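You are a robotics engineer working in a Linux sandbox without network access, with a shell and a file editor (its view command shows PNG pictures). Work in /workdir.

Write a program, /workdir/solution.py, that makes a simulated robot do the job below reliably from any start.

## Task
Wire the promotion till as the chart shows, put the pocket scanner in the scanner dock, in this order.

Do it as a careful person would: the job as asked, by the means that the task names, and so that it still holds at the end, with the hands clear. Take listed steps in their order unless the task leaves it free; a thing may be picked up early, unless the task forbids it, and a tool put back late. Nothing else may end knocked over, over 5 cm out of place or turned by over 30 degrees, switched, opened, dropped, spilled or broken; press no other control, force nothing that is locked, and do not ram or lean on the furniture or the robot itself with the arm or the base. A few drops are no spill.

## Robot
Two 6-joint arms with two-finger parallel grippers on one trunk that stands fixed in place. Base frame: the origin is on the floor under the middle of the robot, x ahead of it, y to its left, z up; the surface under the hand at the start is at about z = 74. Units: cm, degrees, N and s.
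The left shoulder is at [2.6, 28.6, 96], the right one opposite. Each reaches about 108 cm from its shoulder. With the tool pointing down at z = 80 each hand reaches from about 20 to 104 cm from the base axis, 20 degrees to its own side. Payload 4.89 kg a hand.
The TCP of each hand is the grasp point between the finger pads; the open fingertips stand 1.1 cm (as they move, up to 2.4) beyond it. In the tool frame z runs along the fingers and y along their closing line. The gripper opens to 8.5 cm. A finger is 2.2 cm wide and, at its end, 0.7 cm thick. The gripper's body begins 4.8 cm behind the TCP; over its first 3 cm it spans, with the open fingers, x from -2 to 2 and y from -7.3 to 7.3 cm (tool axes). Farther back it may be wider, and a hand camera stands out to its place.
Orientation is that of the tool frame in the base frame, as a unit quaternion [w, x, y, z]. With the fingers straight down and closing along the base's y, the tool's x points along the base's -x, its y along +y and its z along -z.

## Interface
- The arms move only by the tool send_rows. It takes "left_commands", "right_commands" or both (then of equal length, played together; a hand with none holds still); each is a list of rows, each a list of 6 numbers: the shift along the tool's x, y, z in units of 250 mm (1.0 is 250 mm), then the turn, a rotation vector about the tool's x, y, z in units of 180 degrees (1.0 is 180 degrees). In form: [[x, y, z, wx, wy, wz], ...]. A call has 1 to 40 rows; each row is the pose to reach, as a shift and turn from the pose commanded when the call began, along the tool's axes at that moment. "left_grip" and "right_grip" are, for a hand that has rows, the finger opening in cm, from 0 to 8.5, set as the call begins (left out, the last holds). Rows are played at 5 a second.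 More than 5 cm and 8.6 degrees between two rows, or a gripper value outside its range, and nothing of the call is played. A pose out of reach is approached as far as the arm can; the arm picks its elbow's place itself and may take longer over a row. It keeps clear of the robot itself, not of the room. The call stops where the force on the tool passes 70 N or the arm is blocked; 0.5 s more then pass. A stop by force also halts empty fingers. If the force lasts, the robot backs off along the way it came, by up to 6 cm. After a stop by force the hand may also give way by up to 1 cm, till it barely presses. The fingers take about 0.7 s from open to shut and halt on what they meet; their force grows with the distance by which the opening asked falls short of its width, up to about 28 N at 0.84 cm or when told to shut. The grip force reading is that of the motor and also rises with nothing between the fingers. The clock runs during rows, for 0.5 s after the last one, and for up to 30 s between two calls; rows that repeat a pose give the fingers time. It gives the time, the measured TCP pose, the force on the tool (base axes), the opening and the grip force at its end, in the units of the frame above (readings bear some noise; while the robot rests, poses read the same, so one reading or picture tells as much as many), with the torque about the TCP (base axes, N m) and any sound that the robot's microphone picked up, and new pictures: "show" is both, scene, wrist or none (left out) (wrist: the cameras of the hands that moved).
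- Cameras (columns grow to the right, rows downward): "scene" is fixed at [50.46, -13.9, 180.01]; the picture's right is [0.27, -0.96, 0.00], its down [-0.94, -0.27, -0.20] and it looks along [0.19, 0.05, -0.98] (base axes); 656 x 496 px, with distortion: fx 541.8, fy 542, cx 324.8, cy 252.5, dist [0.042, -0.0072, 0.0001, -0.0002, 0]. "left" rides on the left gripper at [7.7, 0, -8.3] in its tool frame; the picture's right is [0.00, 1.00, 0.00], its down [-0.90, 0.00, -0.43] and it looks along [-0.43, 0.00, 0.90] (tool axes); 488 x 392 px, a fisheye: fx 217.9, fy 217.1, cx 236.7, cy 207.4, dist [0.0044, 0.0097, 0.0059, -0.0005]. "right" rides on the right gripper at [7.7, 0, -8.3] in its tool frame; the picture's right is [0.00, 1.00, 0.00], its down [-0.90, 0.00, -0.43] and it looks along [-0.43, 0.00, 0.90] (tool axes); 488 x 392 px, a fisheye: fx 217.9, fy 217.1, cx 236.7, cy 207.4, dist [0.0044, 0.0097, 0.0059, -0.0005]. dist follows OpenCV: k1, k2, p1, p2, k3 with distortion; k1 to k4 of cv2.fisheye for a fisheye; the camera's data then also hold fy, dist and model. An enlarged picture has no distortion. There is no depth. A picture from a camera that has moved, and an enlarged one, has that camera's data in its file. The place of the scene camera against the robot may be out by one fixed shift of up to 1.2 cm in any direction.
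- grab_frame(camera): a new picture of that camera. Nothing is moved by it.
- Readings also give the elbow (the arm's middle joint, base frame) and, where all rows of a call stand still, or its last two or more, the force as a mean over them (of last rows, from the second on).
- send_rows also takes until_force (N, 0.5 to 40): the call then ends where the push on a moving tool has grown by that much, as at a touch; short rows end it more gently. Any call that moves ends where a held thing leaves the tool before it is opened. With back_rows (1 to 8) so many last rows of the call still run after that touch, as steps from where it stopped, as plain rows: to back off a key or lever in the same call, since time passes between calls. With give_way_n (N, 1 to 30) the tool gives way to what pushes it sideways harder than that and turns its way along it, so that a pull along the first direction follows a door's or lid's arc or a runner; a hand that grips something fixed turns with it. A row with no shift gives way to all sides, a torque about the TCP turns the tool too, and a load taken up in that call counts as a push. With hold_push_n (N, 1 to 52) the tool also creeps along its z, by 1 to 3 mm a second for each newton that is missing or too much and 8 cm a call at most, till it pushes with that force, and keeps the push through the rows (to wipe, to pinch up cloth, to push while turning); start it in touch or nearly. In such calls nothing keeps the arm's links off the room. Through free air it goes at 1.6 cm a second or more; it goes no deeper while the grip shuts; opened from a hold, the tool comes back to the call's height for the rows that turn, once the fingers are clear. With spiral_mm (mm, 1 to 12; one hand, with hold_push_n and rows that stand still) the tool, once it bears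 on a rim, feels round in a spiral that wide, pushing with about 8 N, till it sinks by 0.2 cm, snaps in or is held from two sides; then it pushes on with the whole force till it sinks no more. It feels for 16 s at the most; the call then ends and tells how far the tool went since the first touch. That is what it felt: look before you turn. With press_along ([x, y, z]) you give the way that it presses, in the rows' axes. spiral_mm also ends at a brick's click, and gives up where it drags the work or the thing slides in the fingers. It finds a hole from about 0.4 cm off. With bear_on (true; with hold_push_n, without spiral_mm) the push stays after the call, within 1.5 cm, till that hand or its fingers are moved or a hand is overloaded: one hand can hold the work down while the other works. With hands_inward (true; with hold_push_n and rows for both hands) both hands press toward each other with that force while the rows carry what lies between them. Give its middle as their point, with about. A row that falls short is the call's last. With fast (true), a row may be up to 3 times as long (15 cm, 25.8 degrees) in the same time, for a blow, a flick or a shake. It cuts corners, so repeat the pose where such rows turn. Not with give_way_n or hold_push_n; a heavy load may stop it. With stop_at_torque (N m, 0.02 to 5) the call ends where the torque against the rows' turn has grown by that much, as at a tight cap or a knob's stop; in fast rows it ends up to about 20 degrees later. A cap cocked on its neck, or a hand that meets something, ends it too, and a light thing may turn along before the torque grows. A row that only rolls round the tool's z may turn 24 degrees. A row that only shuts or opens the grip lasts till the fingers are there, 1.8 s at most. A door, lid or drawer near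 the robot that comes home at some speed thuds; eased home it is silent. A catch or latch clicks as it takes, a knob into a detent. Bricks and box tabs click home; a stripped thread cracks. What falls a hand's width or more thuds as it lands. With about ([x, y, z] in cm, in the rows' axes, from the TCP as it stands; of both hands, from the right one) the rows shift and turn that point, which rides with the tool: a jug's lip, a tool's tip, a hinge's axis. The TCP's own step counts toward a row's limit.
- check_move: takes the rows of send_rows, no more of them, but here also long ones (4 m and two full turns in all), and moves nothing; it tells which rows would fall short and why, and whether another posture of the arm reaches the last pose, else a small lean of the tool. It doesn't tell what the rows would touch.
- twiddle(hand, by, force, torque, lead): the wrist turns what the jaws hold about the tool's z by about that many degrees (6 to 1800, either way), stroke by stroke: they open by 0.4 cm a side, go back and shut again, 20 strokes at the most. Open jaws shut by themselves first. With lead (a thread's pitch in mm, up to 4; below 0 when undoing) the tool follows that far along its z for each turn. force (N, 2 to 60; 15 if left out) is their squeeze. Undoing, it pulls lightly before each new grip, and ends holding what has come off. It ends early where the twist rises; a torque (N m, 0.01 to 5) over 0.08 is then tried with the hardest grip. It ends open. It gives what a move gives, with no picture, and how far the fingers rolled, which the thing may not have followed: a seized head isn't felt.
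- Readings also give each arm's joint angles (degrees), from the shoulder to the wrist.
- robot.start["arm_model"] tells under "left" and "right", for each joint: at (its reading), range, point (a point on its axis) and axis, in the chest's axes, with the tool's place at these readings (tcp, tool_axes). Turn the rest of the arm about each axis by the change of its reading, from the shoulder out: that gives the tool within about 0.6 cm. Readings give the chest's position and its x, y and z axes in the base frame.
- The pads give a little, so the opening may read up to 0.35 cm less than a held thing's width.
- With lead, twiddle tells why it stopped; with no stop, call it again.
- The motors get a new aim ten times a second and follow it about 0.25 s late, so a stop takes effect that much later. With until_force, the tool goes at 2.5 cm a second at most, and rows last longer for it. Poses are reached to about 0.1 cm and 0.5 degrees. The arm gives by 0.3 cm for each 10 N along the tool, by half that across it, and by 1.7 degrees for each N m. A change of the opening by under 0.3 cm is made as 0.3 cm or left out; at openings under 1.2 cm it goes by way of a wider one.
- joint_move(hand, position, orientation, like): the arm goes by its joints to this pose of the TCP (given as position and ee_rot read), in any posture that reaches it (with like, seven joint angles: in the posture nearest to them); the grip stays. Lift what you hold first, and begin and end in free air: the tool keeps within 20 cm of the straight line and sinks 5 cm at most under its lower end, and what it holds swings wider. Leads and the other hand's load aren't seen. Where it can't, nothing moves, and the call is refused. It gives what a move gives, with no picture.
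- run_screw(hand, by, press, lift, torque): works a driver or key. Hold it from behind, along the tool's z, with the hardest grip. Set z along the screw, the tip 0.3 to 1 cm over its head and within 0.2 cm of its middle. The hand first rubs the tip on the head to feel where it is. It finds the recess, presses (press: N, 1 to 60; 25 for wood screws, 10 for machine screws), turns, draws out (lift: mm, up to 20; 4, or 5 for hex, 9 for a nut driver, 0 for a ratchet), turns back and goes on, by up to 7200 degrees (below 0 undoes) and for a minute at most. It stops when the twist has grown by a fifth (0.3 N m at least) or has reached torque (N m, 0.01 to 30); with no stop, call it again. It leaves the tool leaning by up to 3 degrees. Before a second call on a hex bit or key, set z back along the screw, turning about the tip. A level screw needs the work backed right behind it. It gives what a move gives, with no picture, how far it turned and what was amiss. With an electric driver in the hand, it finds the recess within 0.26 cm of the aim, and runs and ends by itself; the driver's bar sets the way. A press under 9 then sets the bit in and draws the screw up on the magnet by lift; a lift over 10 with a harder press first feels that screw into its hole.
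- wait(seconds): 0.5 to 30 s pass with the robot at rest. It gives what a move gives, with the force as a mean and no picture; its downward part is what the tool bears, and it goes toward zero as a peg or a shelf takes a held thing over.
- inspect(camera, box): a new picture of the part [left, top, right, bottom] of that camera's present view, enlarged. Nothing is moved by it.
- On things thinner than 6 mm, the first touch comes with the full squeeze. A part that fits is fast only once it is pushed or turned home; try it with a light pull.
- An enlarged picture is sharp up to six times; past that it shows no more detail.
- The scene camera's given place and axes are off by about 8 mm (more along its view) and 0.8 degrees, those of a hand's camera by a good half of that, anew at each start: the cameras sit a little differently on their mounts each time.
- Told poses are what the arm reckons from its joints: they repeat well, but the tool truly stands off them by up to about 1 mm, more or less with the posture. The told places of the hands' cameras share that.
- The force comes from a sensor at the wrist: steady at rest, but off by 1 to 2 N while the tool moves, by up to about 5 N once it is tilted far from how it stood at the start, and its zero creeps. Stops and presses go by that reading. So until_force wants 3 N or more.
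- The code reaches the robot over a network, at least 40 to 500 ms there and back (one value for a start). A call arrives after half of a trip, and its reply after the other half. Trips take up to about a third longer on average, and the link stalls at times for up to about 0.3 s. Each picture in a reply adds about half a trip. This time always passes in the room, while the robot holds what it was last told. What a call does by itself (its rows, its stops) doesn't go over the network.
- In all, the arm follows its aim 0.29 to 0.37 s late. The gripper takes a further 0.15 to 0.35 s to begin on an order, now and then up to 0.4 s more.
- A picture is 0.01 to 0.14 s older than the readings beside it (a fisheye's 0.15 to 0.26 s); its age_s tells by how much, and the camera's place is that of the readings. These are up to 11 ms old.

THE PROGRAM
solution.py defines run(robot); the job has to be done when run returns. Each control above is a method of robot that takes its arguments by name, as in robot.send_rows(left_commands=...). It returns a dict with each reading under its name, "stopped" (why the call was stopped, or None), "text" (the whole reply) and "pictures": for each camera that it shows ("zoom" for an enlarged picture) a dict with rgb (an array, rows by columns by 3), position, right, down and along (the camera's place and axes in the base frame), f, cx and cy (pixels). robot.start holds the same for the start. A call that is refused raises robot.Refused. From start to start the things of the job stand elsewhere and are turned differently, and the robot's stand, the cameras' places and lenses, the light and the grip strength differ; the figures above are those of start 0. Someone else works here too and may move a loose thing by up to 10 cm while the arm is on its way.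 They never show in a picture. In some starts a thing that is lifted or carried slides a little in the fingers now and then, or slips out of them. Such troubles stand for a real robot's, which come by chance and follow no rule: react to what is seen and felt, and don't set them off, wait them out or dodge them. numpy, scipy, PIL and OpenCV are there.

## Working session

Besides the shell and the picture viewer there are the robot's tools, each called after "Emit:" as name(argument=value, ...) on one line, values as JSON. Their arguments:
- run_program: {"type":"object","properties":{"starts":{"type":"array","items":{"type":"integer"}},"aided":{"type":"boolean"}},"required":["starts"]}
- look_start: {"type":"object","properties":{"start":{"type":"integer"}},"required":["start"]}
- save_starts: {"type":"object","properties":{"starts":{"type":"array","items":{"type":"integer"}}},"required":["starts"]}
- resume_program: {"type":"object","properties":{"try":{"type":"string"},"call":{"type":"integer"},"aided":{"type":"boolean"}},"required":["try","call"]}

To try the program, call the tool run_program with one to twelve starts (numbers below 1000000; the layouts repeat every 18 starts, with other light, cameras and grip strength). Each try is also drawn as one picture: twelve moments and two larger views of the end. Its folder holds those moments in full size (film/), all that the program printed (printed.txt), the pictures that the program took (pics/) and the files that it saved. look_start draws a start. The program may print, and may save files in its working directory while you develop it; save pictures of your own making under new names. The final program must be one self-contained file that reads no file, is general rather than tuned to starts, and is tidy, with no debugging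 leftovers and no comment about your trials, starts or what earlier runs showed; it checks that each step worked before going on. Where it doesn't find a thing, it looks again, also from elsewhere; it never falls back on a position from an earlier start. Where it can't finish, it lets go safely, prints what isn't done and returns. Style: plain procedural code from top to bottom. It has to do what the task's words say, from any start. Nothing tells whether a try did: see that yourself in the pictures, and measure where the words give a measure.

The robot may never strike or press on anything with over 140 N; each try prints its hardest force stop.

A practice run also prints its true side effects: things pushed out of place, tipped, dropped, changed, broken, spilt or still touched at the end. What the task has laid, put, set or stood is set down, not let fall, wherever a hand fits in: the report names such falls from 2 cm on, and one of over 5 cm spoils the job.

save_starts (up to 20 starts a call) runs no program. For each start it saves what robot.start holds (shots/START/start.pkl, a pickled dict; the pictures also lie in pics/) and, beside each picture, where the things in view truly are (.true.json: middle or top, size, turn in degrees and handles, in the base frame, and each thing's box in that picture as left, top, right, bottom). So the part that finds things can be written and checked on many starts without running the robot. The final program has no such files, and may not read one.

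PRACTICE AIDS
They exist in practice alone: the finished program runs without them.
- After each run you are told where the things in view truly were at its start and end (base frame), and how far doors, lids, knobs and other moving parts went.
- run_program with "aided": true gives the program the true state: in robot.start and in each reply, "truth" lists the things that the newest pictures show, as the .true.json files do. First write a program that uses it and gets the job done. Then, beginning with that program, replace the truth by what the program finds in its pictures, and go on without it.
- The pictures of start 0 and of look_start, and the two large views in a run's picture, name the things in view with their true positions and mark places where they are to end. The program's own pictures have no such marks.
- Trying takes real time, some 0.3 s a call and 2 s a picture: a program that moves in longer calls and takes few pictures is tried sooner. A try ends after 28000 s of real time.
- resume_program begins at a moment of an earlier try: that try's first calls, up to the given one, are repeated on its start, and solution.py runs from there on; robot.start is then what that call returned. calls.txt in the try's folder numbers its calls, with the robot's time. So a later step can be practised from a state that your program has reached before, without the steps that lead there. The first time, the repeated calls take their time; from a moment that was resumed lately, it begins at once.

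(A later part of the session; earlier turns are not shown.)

View /workdir/runs/020_start1023/film.png

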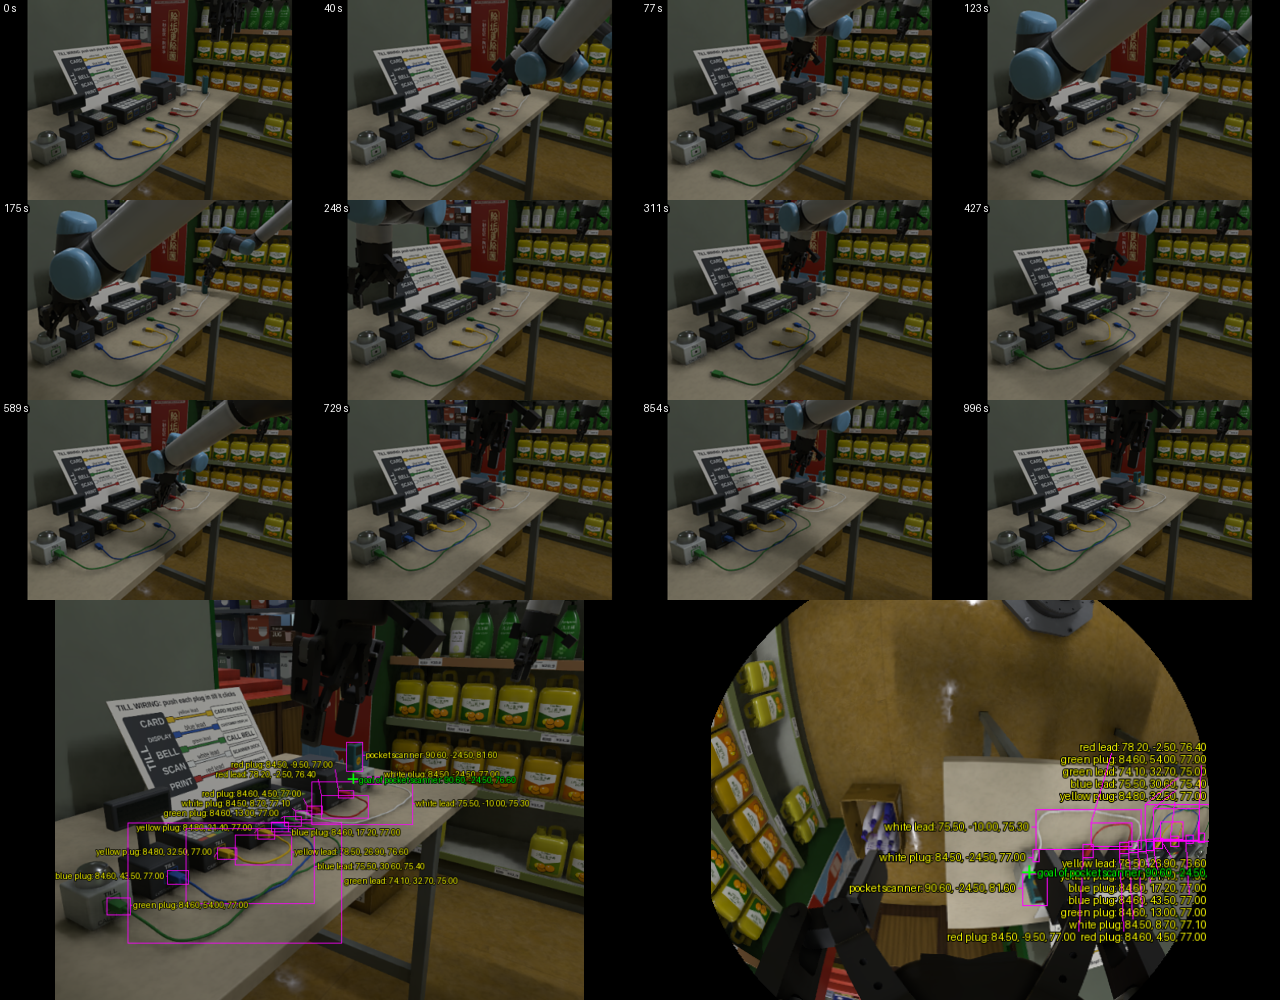

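Emit:
run_program(starts=[2000,2001,2003,2006,2007,2011,1999,2008,2010,2013,2015,2024])

```text
start 2000: the program ran to its end; ended at 813 s after 520 calls; force stops 0; side effects: none; picture: runs/021_start2000/film.png
truly, at the start (base frame, cm): yellow lead middle [69.0, 36.3, 74.3]; yellow plug middle [75.1, 30.7, 74.6], turned -91.0 degrees; yellow plug middle [75.4, 41.8, 74.6], turned -91.0 degrees; blue lead middle [62.9, 39.2, 74.3]; blue plug middle [68.7, 24.5, 74.6], turned -103.0 degrees; blue plug middle [74.6, 50.0, 74.6], turned -103.0 degrees; green lead middle [61.0, 38.5, 74.3]; green plug middle [75.4, 19.8, 74.6], turned -84.0 degrees; green plug middle [70.6, 60.5, 74.6], turned -80.0 degrees; white lead middle [64.5, -14.1, 74.3]; white plug middle [71.5, 3.9, 74.6], turned -81.0 degrees; white plug middle [76.7, -29.0, 74.6], turned -81.0 degrees; red lead middle [67.1, 2.0, 74.3]; red plug middle [72.0, 10.2, 74.6], turned -79.0 degrees; red plug middle [74.7, -3.7, 74.6], turned -79.0 degrees; pocket scanner middle [75.0, -10.6, 79.0], turned -109.0 degrees
truly, at the end (base frame, cm): yellow lead middle [73.5, 31.9, 76.6]; yellow plug middle [79.8, 26.4, 77.0], turned -90.0 degrees; yellow plug middle [79.8, 37.4, 77.0], turned -90.0 degrees; blue lead middle [70.5, 35.5, 75.4]; blue plug middle [79.6, 22.2, 77.0], turned -90.0 degrees; blue plug middle [79.6, 48.4, 77.0], turned -90.0 degrees; green lead middle [69.1, 37.8, 75.0]; green plug middle [79.6, 18.0, 77.0], turned -90.0 degrees; green plug middle [79.6, 59.0, 77.0], turned -90.0 degrees; white lead middle [69.7, -2.9, 75.1]; white plug middle [79.6, 13.8, 77.0], turned -90.0 degrees; white plug middle [79.5, -19.5, 77.0], turned -90.0 degrees; red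 lead middle [73.4, 2.6, 75.7]; red plug middle [79.6, 9.5, 77.0], turned -90.0 degrees; red plug middle [79.5, -4.5, 77.0], turned -90.0 degrees; pocket scanner middle [85.6, -19.4, 81.6], turned -90.0 degrees
The till is wired and the scanner is in its dock.

start 2001: the program ran to its end; ended at 823 s after 507 calls; force stops 0; side effects: none; picture: runs/021_start2001/film.png
truly, at the start (base frame, cm): yellow lead middle [66.0, 38.7, 74.3]; yellow plug middle [71.8, 32.6, 74.6], turned -95.0 degrees; yellow plug middle [72.6, 43.7, 74.6], turned -96.0 degrees; blue lead middle [65.3, 40.5, 74.3]; blue plug middle [75.9, 28.5, 74.6], turned -84.0 degrees; blue plug middle [72.8, 54.6, 74.6], turned -83.0 degrees; green lead middle [62.8, 44.5, 74.2]; green plug middle [75.3, 24.5, 74.6], turned -87.0 degrees; green plug middle [73.4, 65.5, 74.6], turned -87.0 degrees; white lead middle [64.9, 0.9, 74.2]; white plug middle [72.8, 18.6, 74.6], turned -83.0 degrees; white plug middle [76.8, -14.5, 74.6], turned -83.0 degrees; red lead middle [64.9, 3.1, 74.3]; red plug middle [71.4, 10.0, 74.6], turned -93.0 degrees; red plug middle [71.1, -4.2, 74.6], turned -91.0 degrees; pocket scanner middle [78.1, -24.7, 79.0], turned -95.0 degrees
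truly, at the end (base frame, cm): yellow lead middle [73.5, 36.9, 76.6]; yellow plug middle [79.8, 31.3, 77.0], turned -90.0 degrees; yellow plug middle [79.8, 42.4, 77.0], turned -90.0 degrees; blue lead middle [70.7, 40.3, 75.3]; blue plug middle [79.6, 27.2, 77.0], turned -90.0 degrees; blue plug middle [79.6, 53.5, 77.0], turned -90.0 degrees; green lead middle [67.5, 43.4, 74.9]; green plug middle [79.6, 23.0, 77.0], turned -90.0 degrees; green plug middle [79.6, 64.0, 77.0], turned -90.0 degrees; white lead middle [69.7, 2.1, 75.1]; white plug middle [79.6, 18.7, 77.0], turned -90.0 degrees; white plug middle [79.5, -14.5, 77.0], turned -90.0 degrees; red lead middle [73.2, 7.5, 76.5]; red plug middle [79.6, 14.5, 77.0], turned -90.0 degrees; red plug middle [79.6, 0.4, 77.0], turned -90.0 degrees; pocket scanner middle [85.5, -14.4, 81.6], turned -90.0 degrees
The till is wired and the scanner is in its dock.

start 2003: the program ran to its end; ended at 970 s after 516 calls; force stops 0; side effects: none; picture: runs/021_start2003/film.png
truly, at the start (base frame, cm): yellow lead middle [62.6, 25.2, 74.3]; yellow plug middle [67.7, 18.6, 74.6], turned -101.0 degrees; yellow plug middle [69.8, 29.4, 74.6], turned -101.0 degrees; blue lead middle [58.9, 26.7, 74.1]; blue plug middle [68.2, 13.9, 74.6], turned -88.0 degrees; blue plug middle [67.8, 40.1, 74.6], turned -86.0 degrees; green lead middle [59.3, 28.4, 74.1]; green plug middle [68.6, 8.0, 74.6], turned -94.0 degrees; green plug middle [72.9, 48.8, 74.6], turned -93.0 degrees; white lead middle [62.9, -13.3, 74.2]; white plug middle [73.1, 3.0, 74.6], turned -92.0 degrees; white plug middle [72.1, -30.3, 74.6], turned -92.0 degrees; red lead middle [66.6, -11.0, 74.3]; red plug middle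 [71.5, -2.8, 74.6], turned -78.0 degrees; red plug middle [74.3, -16.6, 74.6], turned -78.0 degrees; pocket scanner middle [72.2, -23.5, 79.0], turned -164.0 degrees
truly, at the end (base frame, cm): yellow lead middle [73.5, 21.9, 76.6]; yellow plug middle [79.8, 16.4, 77.0], turned -90.0 degrees; yellow plug middle [79.8, 27.5, 77.0], turned -90.0 degrees; blue lead middle [70.5, 25.3, 75.4]; blue plug middle [79.6, 12.2, 77.0], turned -90.0 degrees; blue plug middle [79.6, 38.5, 77.0], turned -90.0 degrees; green lead middle [69.1, 28.8, 75.0]; green plug middle [79.6, 8.0, 77.0], turned -90.0 degrees; green plug middle [79.6, 49.0, 77.0], turned -90.0 degrees; white lead middle [69.7, -12.8, 75.1]; white plug middle [79.6, 3.8, 77.0], turned -90.0 degrees; white plug middle [79.5, -29.5, 77.0], turned -90.0 degrees; red lead middle [73.2, -7.5, 76.5]; red plug middle [79.6, -0.4, 77.0], turned -90.0 degrees; red plug middle [79.5, -14.5, 77.0], turned -90.0 degrees; pocket scanner middle [85.6, -29.5, 81.6], turned -90.0 degrees
The till is wired and the scanner is in its dock.

start 2006: the program ran to its end; ended at 1070 s after 549 calls; force stops 0; side effects: none; picture: runs/021_start2006/film.png
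truly, at the start (base frame, cm): yellow lead middle [63.9, 25.8, 74.5]; yellow plug middle [71.7, 22.6, 74.6], turned -71.0 degrees; yellow plug middle [67.9, 33.1, 74.6], turned -71.0 degrees; blue lead middle [67.0, 30.4, 74.3]; blue plug middle [75.4, 16.9, 74.6], turned -92.0 degrees; blue plug middle [76.5, 43.1, 74.6], turned -92.0 degrees; green lead middle [54.1, 31.2, 68.5]; green plug middle [65.1, 13.3, 75.0], turned -87.0 degrees; green plug middle [59.9, 55.3, 74.7], turned -52.0 degrees; white lead middle [63.8, -7.8, 74.2]; white plug middle [72.8, 9.3, 74.6], turned -87.0 degrees; white plug middle [74.3, -24.0, 74.6], turned -87.0 degrees; red lead middle [64.4, -6.0, 74.3]; red plug middle [69.6, 2.0, 74.6], turned -81.0 degrees; red plug middle [71.8, -11.9, 74.6], turned -81.0 degrees; pocket scanner middle [72.8, -3.3, 79.0], turned 71.0 degrees
truly, at the end (base frame, cm): yellow lead middle [73.5, 26.9, 76.6]; yellow plug middle [79.8, 21.4, 77.0], turned -90.0 degrees; yellow plug middle [79.8, 32.5, 77.0], turned -90.0 degrees; blue lead middle [70.8, 30.3, 75.3]; blue plug middle [79.6, 17.2, 77.0], turned -90.0 degrees; blue plug middle [79.6, 43.4, 77.0], turned -90.0 degrees; green lead middle [67.6, 33.7, 75.0]; green plug middle [79.6, 13.0, 77.0], turned -90.0 degrees; green plug middle [79.6, 54.0, 77.0], turned -90.0 degrees; white lead middle [69.7, -7.9, 75.1]; white plug middle [79.6, 8.7, 77.0], turned -90.0 degrees; white plug middle [79.5, -24.5, 77.0], turned -90.0 degrees; red lead middle [73.2, -2.5, 76.5]; red plug middle [79.6, 4.6, 77.0], turned -90.0 degrees; red plug middle [79.5, -9.5, 77.0], turned -90.0 degrees; pocket scanner middle [85.6, -24.5, 81.6], turned 90.0 degrees
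The till is wired and the scanner is in its dock.

start 2007: the program ran to its end; ended at 961 s after 515 calls; force stops 0; side effects: none; picture: runs/021_start2007/film.png
truly, at the start (base frame, cm): yellow lead middle [65.6, 43.3, 74.3]; yellow plug middle [67.3, 35.1, 74.6], turned -127.0 degrees; yellow plug middle [73.9, 44.1, 74.6], turned -127.0 degrees; blue lead middle [63.7, 39.7, 74.3]; blue plug middle [73.1, 26.9, 74.6], turned -88.0 degrees; blue plug middle [72.3, 53.1, 74.6], turned -88.0 degrees; green lead middle [59.5, 40.0, 74.1]; green plug middle [75.5, 22.8, 74.6], turned -76.0 degrees; green plug middle [65.8, 62.6, 74.6], turned -76.0 degrees; white lead middle [62.9, 0.1, 74.2]; white plug middle [68.8, 18.4, 74.6], turned -78.0 degrees; white plug middle [76.0, -14.1, 74.6], turned -78.0 degrees; red lead middle [65.5, 3.1, 74.3]; red plug middle [73.3, 8.6, 74.6], turned -102.0 degrees; red plug middle [70.2, -5.1, 74.6], turned -102.0 degrees; pocket scanner middle [83.3, -25.4, 79.0], turned 25.0 degrees
truly, at the end (base frame, cm): yellow lead middle [73.5, 37.0, 76.5]; yellow plug middle [79.8, 31.4, 77.0], turned -90.0 degrees; yellow plug middle [79.8, 42.5, 77.0], turned -90.0 degrees; blue lead middle [70.7, 40.3, 75.3]; blue plug middle [79.6, 27.2, 77.0], turned -90.0 degrees; blue plug middle [79.6, 53.5, 77.0], turned -90.0 degrees; green lead middle [68.5, 43.5, 74.9]; green plug middle [79.6, 23.0, 77.0], turned -90.0 degrees; green plug middle [79.6, 64.0, 77.0], turned -90.0 degrees; white lead middle [69.7, 2.0, 75.1]; white plug middle [79.6, 18.8, 77.0], turned -90.0 degrees; white plug middle [79.5, -14.5, 77.0], turned -90.0 degrees; red lead middle [73.2, 7.5, 76.5]; red plug middle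 [79.6, 14.5, 77.0], turned -90.0 degrees; red plug middle [79.6, 0.4, 77.0], turned -90.0 degrees; pocket scanner middle [85.6, -14.6, 81.6], turned 91.0 degrees
The till is wired and the scanner is in its dock.

start 2011: the program ran to its end; ended at 886 s after 551 calls; force stops 0; side effects: none; picture: runs/021_start2011/film.png
truly, at the start (base frame, cm): yellow lead middle [70.8, 27.6, 74.3]; yellow plug middle [74.7, 20.2, 74.6], turned -110.0 degrees; yellow plug middle [78.6, 30.6, 74.6], turned -110.0 degrees; blue lead middle [70.2, 25.9, 74.3]; blue plug middle [78.3, 12.2, 74.6], turned -94.0 degrees; blue plug middle [80.1, 38.4, 74.6], turned -94.0 degrees; green lead middle [67.3, 28.0, 74.2]; green plug middle [78.4, 7.3, 74.6], turned -91.0 degrees; green plug middle [79.1, 48.3, 74.6], turned -91.0 degrees; white lead middle [72.9, -21.5, 74.2]; white plug middle [81.3, -4.1, 74.6], turned -87.0 degrees; white plug middle [83.9, -37.3, 74.6], turned -85.0 degrees; red lead middle [72.0, -6.6, 74.5]; red plug middle [78.1, 0.0, 74.6], turned -93.0 degrees; red plug middle [78.9, -12.8, 74.6], turned -83.0 degrees; pocket scanner middle [80.0, -22.6, 79.0], turned 49.0 degrees
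truly, at the end (base frame, cm): yellow lead middle [78.5, 21.9, 76.7]; yellow plug middle [84.7, 16.4, 77.0], turned -90.0 degrees; yellow plug middle [84.7, 27.5, 77.0], turned -90.0 degrees; blue lead middle [75.7, 25.3, 75.3]; blue plug middle [84.6, 12.2, 77.0], turned -90.0 degrees; blue plug middle [84.6, 38.5, 77.0], turned -90.0 degrees; green lead middle [72.9, 28.4, 74.9]; green plug middle [84.6, 8.0, 77.0], turned -90.0 degrees; green plug middle [84.6, 49.0, 77.0], turned -90.0 degrees; white lead middle [76.4, -12.9, 75.5]; white plug middle [84.6, 3.8, 77.0], turned -90.0 degrees; white plug middle [84.6, -29.5, 77.0], turned -90.0 degrees; red lead middle [78.2, -7.5, 76.1]; red plug middle [84.6, -0.4, 77.0], turned -90.0 degrees; red plug middle [84.6, -14.5, 77.0], turned -90.0 degrees; pocket scanner middle [90.5, -29.6, 81.6], turned 90.0 degrees
The till is wired and the scanner is in its dock.

start 1999: the program ran to its end; ended at 825 s after 521 calls; force stops 0; side effects: none; picture: runs/021_start1999/film.png
truly, at the start (base frame, cm): yellow lead middle [74.0, 34.4, 74.3]; yellow plug middle [79.8, 28.4, 74.6], turned -93.0 degrees; yellow plug middle [80.6, 39.5, 74.6], turned -94.0 degrees; blue lead middle [74.4, 38.3, 74.3]; blue plug middle [79.2, 23.8, 74.6], turned -104.0 degrees; blue plug middle [87.1, 47.8, 74.6], turned -109.0 degrees; green lead middle [70.7, 36.8, 74.3]; green plug middle [85.7, 18.5, 74.6], turned -81.0 degrees; green plug middle [78.4, 58.9, 74.6], turned -80.0 degrees; white lead middle [75.9, -3.6, 74.3]; white plug middle [85.7, 12.9, 74.6], turned -90.0 degrees; white plug middle [85.6, -20.4, 74.6], turned -90.0 degrees; red lead middle [76.2, 3.6, 74.3]; red plug middle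 [86.3, 3.8, 74.6], turned -131.0 degrees; red plug middle [75.6, -5.2, 74.6], turned -129.0 degrees; pocket scanner middle [80.1, -26.0, 79.0], turned 63.0 degrees
truly, at the end (base frame, cm): yellow lead middle [83.5, 31.9, 76.7]; yellow plug middle [89.7, 26.4, 77.0], turned -90.0 degrees; yellow plug middle [89.7, 37.5, 77.0], turned -90.0 degrees; blue lead middle [80.5, 35.6, 75.4]; blue plug middle [89.6, 22.2, 77.0], turned -90.0 degrees; blue plug middle [89.6, 48.5, 77.0], turned -90.0 degrees; green lead middle [79.1, 37.9, 75.0]; green plug middle [89.6, 18.0, 77.0], turned -90.0 degrees; green plug middle [89.6, 59.0, 77.0], turned -90.0 degrees; white lead middle [81.2, -3.8, 75.5]; white plug middle [89.6, 13.8, 77.0], turned -90.0 degrees; white plug middle [89.6, -19.5, 77.0], turned -90.0 degrees; red lead middle [83.2, 2.6, 76.2]; red plug middle [89.6, 9.6, 77.0], turned -90.0 degrees; red plug middle [89.6, -4.5, 77.0], turned -90.0 degrees; pocket scanner middle [95.6, -19.4, 81.6], turned 91.0 degrees
The till is wired and the scanner is in its dock.

start 2008: the program ran to its end; ended at 882 s after 541 calls; force stops 0; side effects: none; picture: runs/021_start2008/film.png
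truly, at the start (base frame, cm): yellow lead middle [71.2, 34.7, 74.3]; yellow plug middle [76.1, 27.9, 74.6], turned -102.0 degrees; yellow plug middle [78.5, 38.8, 74.6], turned -103.0 degrees; blue lead middle [70.6, 37.1, 74.3]; blue plug middle [79.8, 23.9, 74.6], turned -90.0 degrees; blue plug middle [79.7, 50.2, 74.6], turned -90.0 degrees; green lead middle [60.6, 30.9, 70.2]; green plug middle [72.8, 12.0, 74.9], turned -91.0 degrees; green plug middle [68.6, 52.3, 74.8], turned -77.0 degrees; white lead middle [67.4, 3.3, 74.2]; white plug middle [81.6, 16.4, 74.6], turned -107.0 degrees; white plug middle [71.8, -15.5, 74.6], turned -107.0 degrees; red lead middle [73.4, -4.9, 74.3]; red plug middle [79.9, 2.1, 74.6], turned -91.0 degrees; red plug middle [79.7, -12.0, 74.6], turned -91.0 degrees; pocket scanner middle [78.9, -31.1, 79.0], turned -144.0 degrees
truly, at the end (base frame, cm): yellow lead middle [78.5, 31.9, 76.7]; yellow plug middle [84.7, 26.4, 77.0], turned -90.0 degrees; yellow plug middle [84.7, 37.5, 77.0], turned -90.0 degrees; blue lead middle [75.7, 35.4, 75.3]; blue plug middle [84.6, 22.2, 77.0], turned -90.0 degrees; blue plug middle [84.6, 48.5, 77.0], turned -90.0 degrees; green lead middle [73.0, 38.1, 75.0]; green plug middle [84.6, 18.0, 77.0], turned -90.0 degrees; green plug middle [84.6, 59.0, 77.0], turned -90.0 degrees; white lead middle [75.2, -2.5, 75.1]; white plug middle [84.6, 13.8, 77.0], turned -90.0 degrees; white plug middle [84.6, -19.5, 77.0], turned -90.0 degrees; red lead middle [78.2, 2.6, 76.5]; red plug middle [84.6, 9.6, 77.0], turned -90.0 degrees; red plug middle [84.6, -4.5, 77.0], turned -90.0 degrees; pocket scanner middle [90.7, -19.6, 81.6], turned -90.0 degrees
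The till is wired and the scanner is in its dock.

start 2010: the program ran to its end; ended at 950 s after 531 calls; force stops 0; side effects: none; picture: runs/021_start2010/film.png
truly, at the start (base frame, cm): yellow lead middle [66.3, 28.4, 74.3]; yellow plug middle [73.9, 24.9, 74.6], turned -73.0 degrees; yellow plug middle [70.7, 35.5, 74.6], turned -73.0 degrees; blue lead middle [64.9, 30.6, 74.3]; blue plug middle [76.5, 19.7, 74.6], turned -78.0 degrees; blue plug middle [70.9, 45.4, 74.6], turned -78.0 degrees; green lead middle [57.1, 37.0, 72.2]; green plug middle [65.3, 15.1, 74.7], turned -101.0 degrees; green plug middle [71.2, 55.5, 74.6], turned -94.0 degrees; white lead middle [59.9, -8.0, 74.2]; white plug middle [65.9, 10.3, 74.6], turned -78.0 degrees; white plug middle [72.9, -22.3, 74.6], turned -78.0 degrees; red lead middle [65.4, -9.0, 74.3]; red plug middle [67.0, 0.3, 74.6], turned -57.0 degrees; red plug middle [74.6, -11.5, 74.6], turned -57.0 degrees; pocket scanner middle [80.8, -0.6, 79.0], turned 128.0 degrees
truly, at the end (base frame, cm): yellow lead middle [73.5, 26.9, 76.6]; yellow plug middle [79.8, 21.4, 77.0], turned -90.0 degrees; yellow plug middle [79.8, 32.5, 77.0], turned -90.0 degrees; blue lead middle [70.7, 30.3, 75.3]; blue plug middle [79.6, 17.1, 77.0], turned -90.0 degrees; blue plug middle [79.6, 43.5, 77.0], turned -90.0 degrees; green lead middle [67.6, 33.8, 75.0]; green plug middle [79.6, 13.0, 77.0], turned -90.0 degrees; green plug middle [79.6, 54.0, 77.0], turned -90.0 degrees; white lead middle [69.7, -7.9, 75.1]; white plug middle [79.6, 8.8, 77.0], turned -90.0 degrees; white plug middle [79.5, -24.5, 77.0], turned -90.0 degrees; red lead middle [73.2, -2.5, 76.5]; red plug middle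 [79.6, 4.5, 77.0], turned -90.0 degrees; red plug middle [79.5, -9.5, 77.0], turned -90.0 degrees; pocket scanner middle [85.5, -24.7, 81.6], turned 90.0 degrees
The till is wired and the scanner is in its dock.

start 2013: the program ran to its end; ended at 871 s after 515 calls; force stops 0; side effects: none; picture: runs/021_start2013/film.png
truly, at the start (base frame, cm): yellow lead middle [67.9, 27.5, 74.5]; yellow plug middle [75.2, 23.4, 74.6], turned -79.0 degrees; yellow plug middle [72.9, 33.8, 74.6], turned -83.0 degrees; blue lead middle [68.6, 32.2, 74.3]; blue plug middle [73.5, 18.2, 74.6], turned -98.0 degrees; blue plug middle [81.4, 42.2, 74.6], turned -105.0 degrees; green lead middle [65.9, 33.1, 74.3]; green plug middle [80.7, 14.7, 74.6], turned -84.0 degrees; green plug middle [75.3, 55.3, 74.6], turned -78.0 degrees; white lead middle [74.2, -21.7, 74.3]; white plug middle [77.4, -1.0, 74.6], turned -74.0 degrees; white plug middle [86.9, -32.9, 74.6], turned -74.0 degrees; red lead middle [70.7, -3.8, 74.3]; red plug middle [76.0, 4.1, 74.6], turned -82.0 degrees; red plug middle [78.1, -9.8, 74.6], turned -82.0 degrees; pocket scanner middle [78.2, -34.6, 79.0], turned -56.0 degrees
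truly, at the end (base frame, cm): yellow lead middle [78.5, 26.9, 76.6]; yellow plug middle [84.8, 21.4, 77.0], turned -90.0 degrees; yellow plug middle [84.7, 32.5, 77.0], turned -90.0 degrees; blue lead middle [75.5, 30.6, 75.4]; blue plug middle [84.6, 17.2, 77.0], turned -90.0 degrees; blue plug middle [84.6, 43.5, 77.0], turned -90.0 degrees; green lead middle [74.1, 32.8, 75.0]; green plug middle [84.6, 13.0, 77.0], turned -90.0 degrees; green plug middle [84.6, 54.0, 77.0], turned -90.0 degrees; white lead middle [75.5, -10.0, 75.3]; white plug middle [84.5, 8.8, 77.0], turned -90.0 degrees; white plug middle [84.6, -24.5, 77.0], turned -90.0 degrees; red lead middle [78.2, -2.4, 76.4]; red plug middle [84.6, 4.6, 77.0], turned -90.0 degrees; red plug middle [84.6, -9.5, 77.0], turned -90.0 degrees; pocket scanner middle [90.6, -24.5, 81.6], turned -90.0 degrees
The till is wired and the scanner is in its dock.

start 2015: the program ran to its end; ended at 917 s after 517 calls; force stops 0; side effects: none; picture: runs/021_start2015/film.png
truly, at the start (base frame, cm): yellow lead middle [75.7, 27.4, 74.3]; yellow plug middle [82.6, 22.5, 74.6], turned -84.0 degrees; yellow plug middle [81.3, 33.7, 74.6], turned -82.0 degrees; blue lead middle [72.4, 32.2, 74.3]; blue plug middle [80.7, 19.4, 74.6], turned -89.0 degrees; blue plug middle [82.7, 45.2, 74.6], turned -85.0 degrees; green lead middle [70.0, 35.5, 74.2]; green plug middle [77.3, 13.1, 74.6], turned -101.0 degrees; green plug middle [85.3, 53.3, 74.6], turned -101.0 degrees; white lead middle [81.8, -20.2, 74.2]; white plug middle [86.3, -1.4, 74.6], turned -73.0 degrees; white plug middle [96.0, -33.3, 74.6], turned -73.0 degrees; red lead middle [74.6, -3.2, 74.4]; red plug middle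 [81.2, 3.7, 74.6], turned -91.0 degrees; red plug middle [80.8, -10.4, 74.7], turned -91.0 degrees; pocket scanner middle [86.2, -18.0, 79.0], turned 18.0 degrees
truly, at the end (base frame, cm): yellow lead middle [83.5, 26.9, 76.6]; yellow plug middle [89.8, 21.3, 77.0], turned -90.0 degrees; yellow plug middle [89.8, 32.5, 77.0], turned -90.0 degrees; blue lead middle [80.7, 30.3, 75.3]; blue plug middle [89.6, 17.2, 77.0], turned -90.0 degrees; blue plug middle [89.6, 43.5, 77.0], turned -90.0 degrees; green lead middle [77.6, 33.7, 75.0]; green plug middle [89.6, 13.0, 77.0], turned -90.0 degrees; green plug middle [89.6, 54.0, 77.0], turned -90.0 degrees; white lead middle [81.3, -8.8, 75.5]; white plug middle [89.6, 8.7, 77.0], turned -90.0 degrees; white plug middle [89.5, -24.5, 77.0], turned -90.0 degrees; red lead middle [83.2, -2.5, 76.1]; red plug middle [89.6, 4.6, 77.0], turned -90.0 degrees; red plug middle [89.5, -9.5, 77.0], turned -90.0 degrees; pocket scanner middle [95.6, -24.6, 81.6], turned 90.0 degrees
The till is wired and the scanner is in its dock.

start 2024: the program ran to its end; ended at 845 s after 515 calls; force stops 0; side effects: none; picture: runs/021_start2024/film.png
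truly, at the start (base frame, cm): yellow lead middle [63.9, 25.8, 74.5]; yellow plug middle [71.7, 22.6, 74.6], turned -71.0 degrees; yellow plug middle [67.9, 33.1, 74.6], turned -71.0 degrees; blue lead middle [67.0, 30.4, 74.3]; blue plug middle [75.4, 16.9, 74.6], turned -92.0 degrees; blue plug middle [76.5, 43.1, 74.6], turned -92.0 degrees; green lead middle [54.1, 31.2, 68.5]; green plug middle [65.1, 13.3, 75.0], turned -87.0 degrees; green plug middle [59.9, 55.3, 74.7], turned -52.0 degrees; white lead middle [63.8, -7.8, 74.2]; white plug middle [72.8, 9.3, 74.6], turned -87.0 degrees; white plug middle [74.3, -24.0, 74.6], turned -87.0 degrees; red lead middle [64.4, -6.0, 74.3]; red plug middle [69.6, 2.0, 74.6], turned -81.0 degrees; red plug middle [71.8, -11.9, 74.6], turned -81.0 degrees; pocket scanner middle [72.8, -3.3, 79.0], turned 71.0 degrees
truly, at the end (base frame, cm): yellow lead middle [73.5, 26.9, 76.6]; yellow plug middle [79.8, 21.4, 77.0], turned -90.0 degrees; yellow plug middle [79.8, 32.5, 77.0], turned -90.0 degrees; blue lead middle [70.8, 30.3, 75.3]; blue plug middle [79.6, 17.2, 77.0], turned -90.0 degrees; blue plug middle [79.6, 43.5, 77.0], turned -90.0 degrees; green lead middle [67.6, 33.7, 74.9]; green plug middle [79.6, 13.0, 77.0], turned -90.0 degrees; green plug middle [79.6, 54.0, 77.0], turned -90.0 degrees; white lead middle [69.7, -8.0, 75.1]; white plug middle [79.6, 8.7, 77.0], turned -90.0 degrees; white plug middle [79.5, -24.6, 77.0], turned -90.0 degrees; red lead middle [73.2, -2.5, 76.5]; red plug middle [79.6, 4.6, 77.0], turned -90.0 degrees; red plug middle [79.5, -9.5, 77.0], turned -90.0 degrees; pocket scanner middle [85.6, -24.7, 81.6], turned 90.0 degrees
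The till is wired and the scanner is in its dock.
```

```bash
cd /workdir; ls; cmp main.py solution.py && echo same; wc solution.py; ls -d */ | head -50; ls tries 2>/dev/null | tail -30
```

```text
brief.py
col.py
dev.py
droptest.py
extra.py
fails.py
geo1.py
geo2.py
geo3.py
lib0.py
lib1.py
main.py
main_009.py
main_011.py
main_016.py
main_017.py
main_018.py
mk.sh
mkres.py
mont.py
obs.pkl
ov.py
p1.py
pics
runs
sc.sh
shots
solution.py
start0
t1.py
t10.py
t11.py
t12.py
t13.py
t14.py
t15.py
t16.py
t17.py
t18.py
t2.py
t3.py
t30.py
t4.py
t5.py
t6.py
t7.py
t8.py
t9.py
v
same
 1314  8053 62409 solution.py
pics/
runs/
shots/
start0/
v/
```

```bash
cd /workdir; sed -n 1,330p solution.py
```

```text
"""Wire the promotion till as its chart shows, then put the pocket scanner in its dock.

Everything is found with the two hand cameras. Lengths are in cm, angles in degrees and
forces in N. A pose is a pair (position, axes), the axes being the columns of a matrix.
A plug's and a socket's x axis points the way that the plug goes in.
"""
import itertools

import cv2
import numpy as np
from scipy.ndimage import gaussian_filter1d
from scipy.optimize import least_squares
from scipy.spatial.transform import Rotation

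# The wiring chart: lead, socket on the till, device. Each socket is framed in its lead's colour.
CHART = (("yellow", "CARD", "card reader"),
         ("blue", "DISPLAY", "customer display"),
         ("green", "BELL", "call bell"),
         ("white", "SCAN", "scanner dock"),
         ("red", "PRINT", "receipt printer"))

COUNTER_Z = 74.0
COUNTER_FRONT = 24.0                        # from the row of devices to the counter's edge
SOCKET_Z = COUNTER_Z + 3.0
FRAME_HALF = np.array([1.45, 1.1])          # the coloured frame round a socket, outside
FRAME_BAND = 0.2
# How a frame differs from its housing in red, green and blue; the last is green on a light one.
FRAME_CONTRASTS = (("yellow", (0.70, 0.63, 0.30)), ("blue", (0.11, 0.33, 0.93)), ("white", (0.54, 0.56, 0.62)),
                   ("red", (0.97, 0.18, 0.14)), ("green", (0.30, 0.87, 0.37)), ("green", (-0.57, -0.41, -0.70)))
PLUG_HALF = np.array([1.4, 0.79, 0.6])      # a plug's body
PLUG_ROUNDING = 0.22
PIN_LENGTH = {"yellow": 1.3, "blue": 0.9, "green": 1.0, "white": 0.9, "red": 0.9}
CLEAR_MATCH = 0.82                          # how well a plug matches its template when nothing covers it
PLUG_OPENING = 2.3                          # of the fingers, to go round a plug
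AIMS = ((0, 0), (0, 0), (0, 0.2), (0, -0.2), (0.2, 0), (-0.2, 0))   # beside and above a socket's middle
HOME_WITHIN = (0.11, 0.2)                   # how far out a plug may look, before and after another push
ROUND_PIN = "green"                         # the one plug that goes in at any roll
SCANNER_HALF = np.array([1.4, 2.3, 5.0])
SCANNER_ROUNDING = 0.7
POCKET_FLOOR = np.array([4.6, 0.0, -0.4])   # from the dock's socket
POCKET_DEPTH = 3.4
SLIDE_ROOM = 2.8                            # under the carried scanner, which may slide down in the fingers
SCANNER_HOVER = 7.5                         # the fingers above their grasp, clear of the scanner's top
# Housings, as boxes from their socket: from and to what depth, half width, height.
HOUSINGS = {"till": [(0, 13, 3.8, 6.0), (9, 13, 3.8, 10.0)],
            "card reader": [(0, 12, 3.7, 6.0)],
            "customer display": [(0, 7, 4.1, 5.5), (4, 7.5, 5.6, 16.5)],
            "call bell": [(0, 6.5, 3.4, 5.5), (0.6, 6, 2.7, 8.5)],
            "scanner dock": [(0, 7.6, 3.7, 6.1)],
            "receipt printer": [(0, 14, 6.1, 8.6), (3, 14, 5.5, 10.0)]}

CAMERA_PLACE = np.array([7.7, 0.0, -8.3])   # in the tool frame
CAMERA_AXES = np.array([[0, 1, 0], [-0.903, 0, -0.429], [-0.429, 0, 0.903]]).T
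FINGER_REACH = 2.4                          # nearly shut fingertips, beyond the TCP
TOOL_DOWN = np.diag([-1.0, 1.0, -1.0])
TRAVEL_Z = 93.0
HANDS = ("left", "right")
REST = {"left": (55.0, 45.0, 105.0), "right": (55.0, -45.0, 105.0)}
UP = np.array([0.0, 0.0, 1.0])
CORNERS = np.array(list(itertools.product((-1.0, 1.0), repeat=3)))


# ---------------------------------------------------------------- geometry

def unit(vectors):
    return vectors / np.linalg.norm(vectors, axis=-1, keepdims=True)


def turn(x=0.0, y=0.0, z=0.0):
    """The rotation about x, then y, then z."""
    return Rotation.from_euler("xyz", (x, y, z), degrees=True).as_matrix()


def angles(axes):
    """Roll, pitch and yaw, as turn() takes them."""
    return Rotation.from_matrix(axes).as_euler("xyz", degrees=True)


def angle_between(axes, other_axes):
    return np.degrees(Rotation.from_matrix(axes.T @ other_axes).magnitude())


def tool_axes(lean, yaw=0.0):
    """Fingers down and leaning forward by `lean`, the camera behind them."""
    return turn(0, -lean, yaw) @ TOOL_DOWN


def nudged(pose, change):
    """The pose shifted by change[:3] and turned by change[3:], along its own axes."""
    return pose[0] + pose[1] @ change[:3], pose[1] @ turn(*change[3:])


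def seen_from(frame, pose):
    return (pose[0] - frame[0]) @ frame[1], frame[1].T @ pose[1]


def placed(frame, pose):
    return frame[0] + frame[1] @ pose[0], frame[1] @ pose[1]


def tool_for(goal, held):
    """The tool pose that brings a thing held at `held` to `goal`."""
    axes = goal[1] @ held[1].T
    return goal[0] - axes @ held[0], axes


def raised(pose, height):
    return pose[0] + height * UP, pose[1]


def solve(misfit, start, spread):
    """Least squares that forgives stray pixels; the unknowns are expected within `spread` of 0."""
    def residuals(x):
        error = misfit(x)
        return np.concatenate([np.sign(error) * np.sqrt(np.log1p(error ** 2)), x / spread])
    return least_squares(residuals, start, x_scale=spread, max_nfev=25).x


# ---------------------------------------------------------------- moving

def tool_pose(job, hand):
    w, x, y, z = job["reply"][hand + "_ee_rot"]
    return (np.array(job["reply"][hand + "_position"], float),
            Rotation.from_quat((x, y, z, w)).as_matrix())


def finger_gap(job, hand):
    return job["reply"][hand + "_finger_gap"]


def row_to(job, hand, goal):
    shift, axes = seen_from(tool_pose(job, hand), goal)
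    return np.concatenate([shift / 25, Rotation.from_matrix(axes).as_rotvec() / np.pi])


def send(job, hand, rows, opening=None, **options):
    options[hand + "_commands"] = np.asarray(rows, float).tolist()
    if opening is not None:
        options[hand + "_grip"] = float(opening)
    job["reply"] = job["robot"].send_rows(**options)
    return job["reply"]


def move(job, hand, goal, step=4.0, opening=None, **options):
    """Goes straight to the goal, `step` cm a row, and settles. True if it got there."""
    row = row_to(job, hand, goal)
    rows = max(np.linalg.norm(row[:3]) * 25 / step, np.linalg.norm(row[3:]) * 180 / min(7.5, 4 * step))
    count = int(np.clip(np.ceil(rows), 1, 37))
    shares = np.minimum(np.arange(1, count + 4) / count, 1)
    reply = send(job, hand, np.outer(shares, row), opening, **options)
    return not reply["stopped"] and np.linalg.norm(tool_pose(job, hand)[0] - goal[0]) < 0.6


def move_exactly(job, hand, goal, step):
    """A move, with a second one to take out what the first has missed."""
    if not move(job, hand, goal, step):
        return False
    return np.linalg.norm(tool_pose(job, hand)[0] - goal[0]) < 0.06 or move(job, hand, goal, step)


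def set_fingers(job, hand, opening):
    send(job, hand, np.zeros((3, 6)), opening)
    return finger_gap(job, hand)


def rise(job, hand, height=TRAVEL_Z):
    here = tool_pose(job, hand)
    if here[0][2] < height - 1:
        move(job, hand, raised(here, height - here[0][2]), 3.0)


def travel(job, hand, goal, opening=None):
    """Takes an empty hand over everything on the counter to the goal, the other one aside."""
    other = "left" if hand == "right" else "right"
    if abs(tool_pose(job, other)[0][1] - goal[0][1]) < 45:
        rest(job, other)
    rise(job, hand)
    above = raised(goal, max(0.0, TRAVEL_Z - goal[0][2]))
    arrived = move(job, hand, above, opening=opening)
    if goal[0][2] >= TRAVEL_Z:
        return arrived
    return np.linalg.norm(tool_pose(job, hand)[0] - above[0]) < 4 and move(job, hand, goal, 3.0)


def rest(job, hand):
    if np.linalg.norm(tool_pose(job, hand)[0] - REST[hand]) > 2:
        rise(job, hand)
        move(job, hand, (np.array(REST[hand]), tool_axes(10)))


def holding(job, hand):
    return finger_gap(job, hand) > 1.0 and job["reply"][hand + "_finger_force"] > 5


def set_down(job, hand):
    """Lowers whatever the hand holds till it rests on something."""
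    if holding(job, hand):
        here = tool_pose(job, hand)
        move(job, hand, raised(here, COUNTER_Z + 1.5 - here[0][2]), 0.25, until_force=5)


def let_go(job, hand):
    set_fingers(job, hand, min(8.5, finger_gap(job, hand) + 2))
    rise(job, hand)


def reachable(job, hand, *goals):
    reply = job["robot"].check_move(**{hand + "_commands": [row_to(job, hand, goal).tolist() for goal in goals]})
    return "every row is in reach" in reply["text"]


def hand_for(position):
    return "left" if position[1] > 0 else "right"


def obstacles(job):
    """The housings, the plugs that are in and the scanner, each as (pose, half size)."""
    boxes = []
    for socket in job["sockets"]:
        for near, far, half_width, height in HOUSINGS[socket["device"]]:
            middle = np.array([(near + far) / 2, 0, height / 2 + COUNTER_Z - SOCKET_Z])
            boxes.append((placed(socket["pose"], (middle, np.eye(3))),
                          np.array([(far - near) / 2, half_width, height / 2])))
        if socket["wired"]:
            boxes.append((seat(socket, 0.5), PLUG_HALF + (0.5, 0, 0)))
    if job["scanner"] is not None:
        boxes.append((job["scanner"], SCANNER_HALF))
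    return boxes


def off_the_counter(tool, opening):
    """The tool pose, drawn back if need be so that the fingertips stay just above the counter."""
    position, axes = tool
    tips = position + (CORNERS * (1.1, opening / 2 + 0.7, 0) + (0, 0, FINGER_REACH)) @ axes.T
    return position + axes[:, 2] * min(0, tips[:, 2].min() - COUNTER_Z - 0.12) / max(-axes[2, 2], 0.5), axes


def clearance(boxes, tool, opening):
    """The least distance between the gripper, with its camera and wrist, and the boxes."""
    side = opening / 2
    sections = [(0, 1.1, side + 0.7, FINGER_REACH), (0, 1.1, side + 1.0, 0.5), (0, 1.4, side + 1.8, -1.4),
                (0, 1.9, side + 3.2, -3.0), (0, 2.0, 6.6, -4.8), (0, 2.0, 7.0, -6.5), (0, 3.0, 6.8, -8.0),
                (0, 3.8, 4.0, -8.5), (0, 4.2, 4.2, -11.0), (0, 4.5, 4.5, -14.0), (0, 5.0, 5.0, -17.0),
                (7.5, 2.2, 2.2, -7.0), (7.5, 3.0, 2.2, -10.5)]
    across = np.linspace(-1, 1, 5)
    points = np.array([(x + a * half_x, b * half_y, z)
                       for x, half_x, half_y, z in sections for a in across for b in across])
    points = tool[0] + points @ tool[1].T
    least = np.inf
    for (centre, axes), half in boxes:
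        outside = np.abs((points - centre) @ axes) - half
        distance = np.linalg.norm(np.maximum(outside, 0), axis=1) + np.minimum(outside.max(axis=1), 0)
        least = min(least, distance.min())
    return least


# ---------------------------------------------------------------- pictures

def project(picture, points):
    local = (np.asarray(points, float) - picture["pose"][0]) @ picture["pose"][1]
    if picture.get("model") == "fisheye":
        radius = np.hypot(local[..., 0], local[..., 1]) + 1e-9
        angle = np.arctan2(radius, local[..., 2])
        scale = angle * np.polyval([*picture["dist"][::-1], 1], angle ** 2) / radius
    else:
        scale = 1 / np.maximum(local[..., 2], 1e-3)
    return (local[..., :2] * scale[..., None] * (picture["f"], picture.get("fy", picture["f"]))
            + (picture["cx"], picture["cy"]))


def sample(image, pixels):
    pixels = pixels.astype(np.float32)
    return cv2.remap(image, pixels[..., 0], pixels[..., 1], cv2.INTER_LINEAR)


def grid(xs, ys, z):
    x, y = np.meshgrid(xs, ys, indexing="ij")
    return np.stack([x, y, np.full_like(x, z)], axis=-1)


def develop(job, hand, picture):
    """Adds the camera's corrected pose, and the colours with the counter's tint taken out."""
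    picture = dict(picture)
    told = (np.array(picture["position"], float),
            np.array([picture["right"], picture["down"], picture["along"]], float).T)
    picture["pose"] = nudged(told, job["mounting"][hand])
    rgb = picture["rgb"].astype(np.float32)
    strip = sample(rgb, project(picture, grid(np.arange(68, 79, 0.5), np.arange(-35, 60, 0.5), COUNTER_Z)))
    strip = strip[strip.min(axis=2) > 0]
    if len(strip) > 600:
        job["tints"][hand].append(np.median(strip / strip.mean(axis=1, keepdims=True), axis=0))
    tint = np.median(job["tints"][hand] or [np.ones(3)], axis=0)
    picture["colours"] = np.float32(rgb / tint / max(np.percentile(rgb.mean(axis=2), 75), 20))
    return picture


def wide_view(job, hand):
    return develop(job, hand, job["robot"].grab_frame(camera=hand)["pictures"][hand])


def close_view(job, hand, point, radius):
    """An enlarged picture of what lies within `radius` of the point."""
    lens = dict(job["robot"].start["pictures"][hand])
    lens["pose"] = nudged(placed(tool_pose(job, hand), (CAMERA_PLACE, CAMERA_AXES)), job["mounting"][hand])
    height, width = lens["rgb"].shape[:2]
    reach = lens["f"] * np.arctan(radius / np.linalg.norm(point - lens["pose"][0]))
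    centre = np.clip(project(lens, point), reach, (width - reach, height - reach))
    box = [int(value) for value in (*(centre - reach), *(centre + reach))]
    return develop(job, hand, job["robot"].inspect(camera=hand, box=box)["pictures"]["zoom"])


def aim(point, distance, lean, yaw=0.0):
    """The tool pose from which the camera sees the point at that distance, clear of the fingers."""
    axes = tool_axes(lean, yaw)
    return point - axes @ (CAMERA_PLACE + distance * CAMERA_AXES[:, 2]), axes


def strength(colours, colour):
    """How much of a colour there is; the bare counter has none of any, lit or in shadow."""
    red, green, blue = np.moveaxis(colours, -1, 0)
    if colour == "yellow":
        return np.minimum(red, green) - blue
    if colour == "blue":
        return blue - np.maximum(red, green)
    if colour == "green":
        return green - np.maximum(red, blue)
    if colour == "red":
        return red - np.maximum(green, blue)
    if colour == "teal":
        return np.minimum(green, blue) - red - 0.5 * np.abs(blue - green)
```

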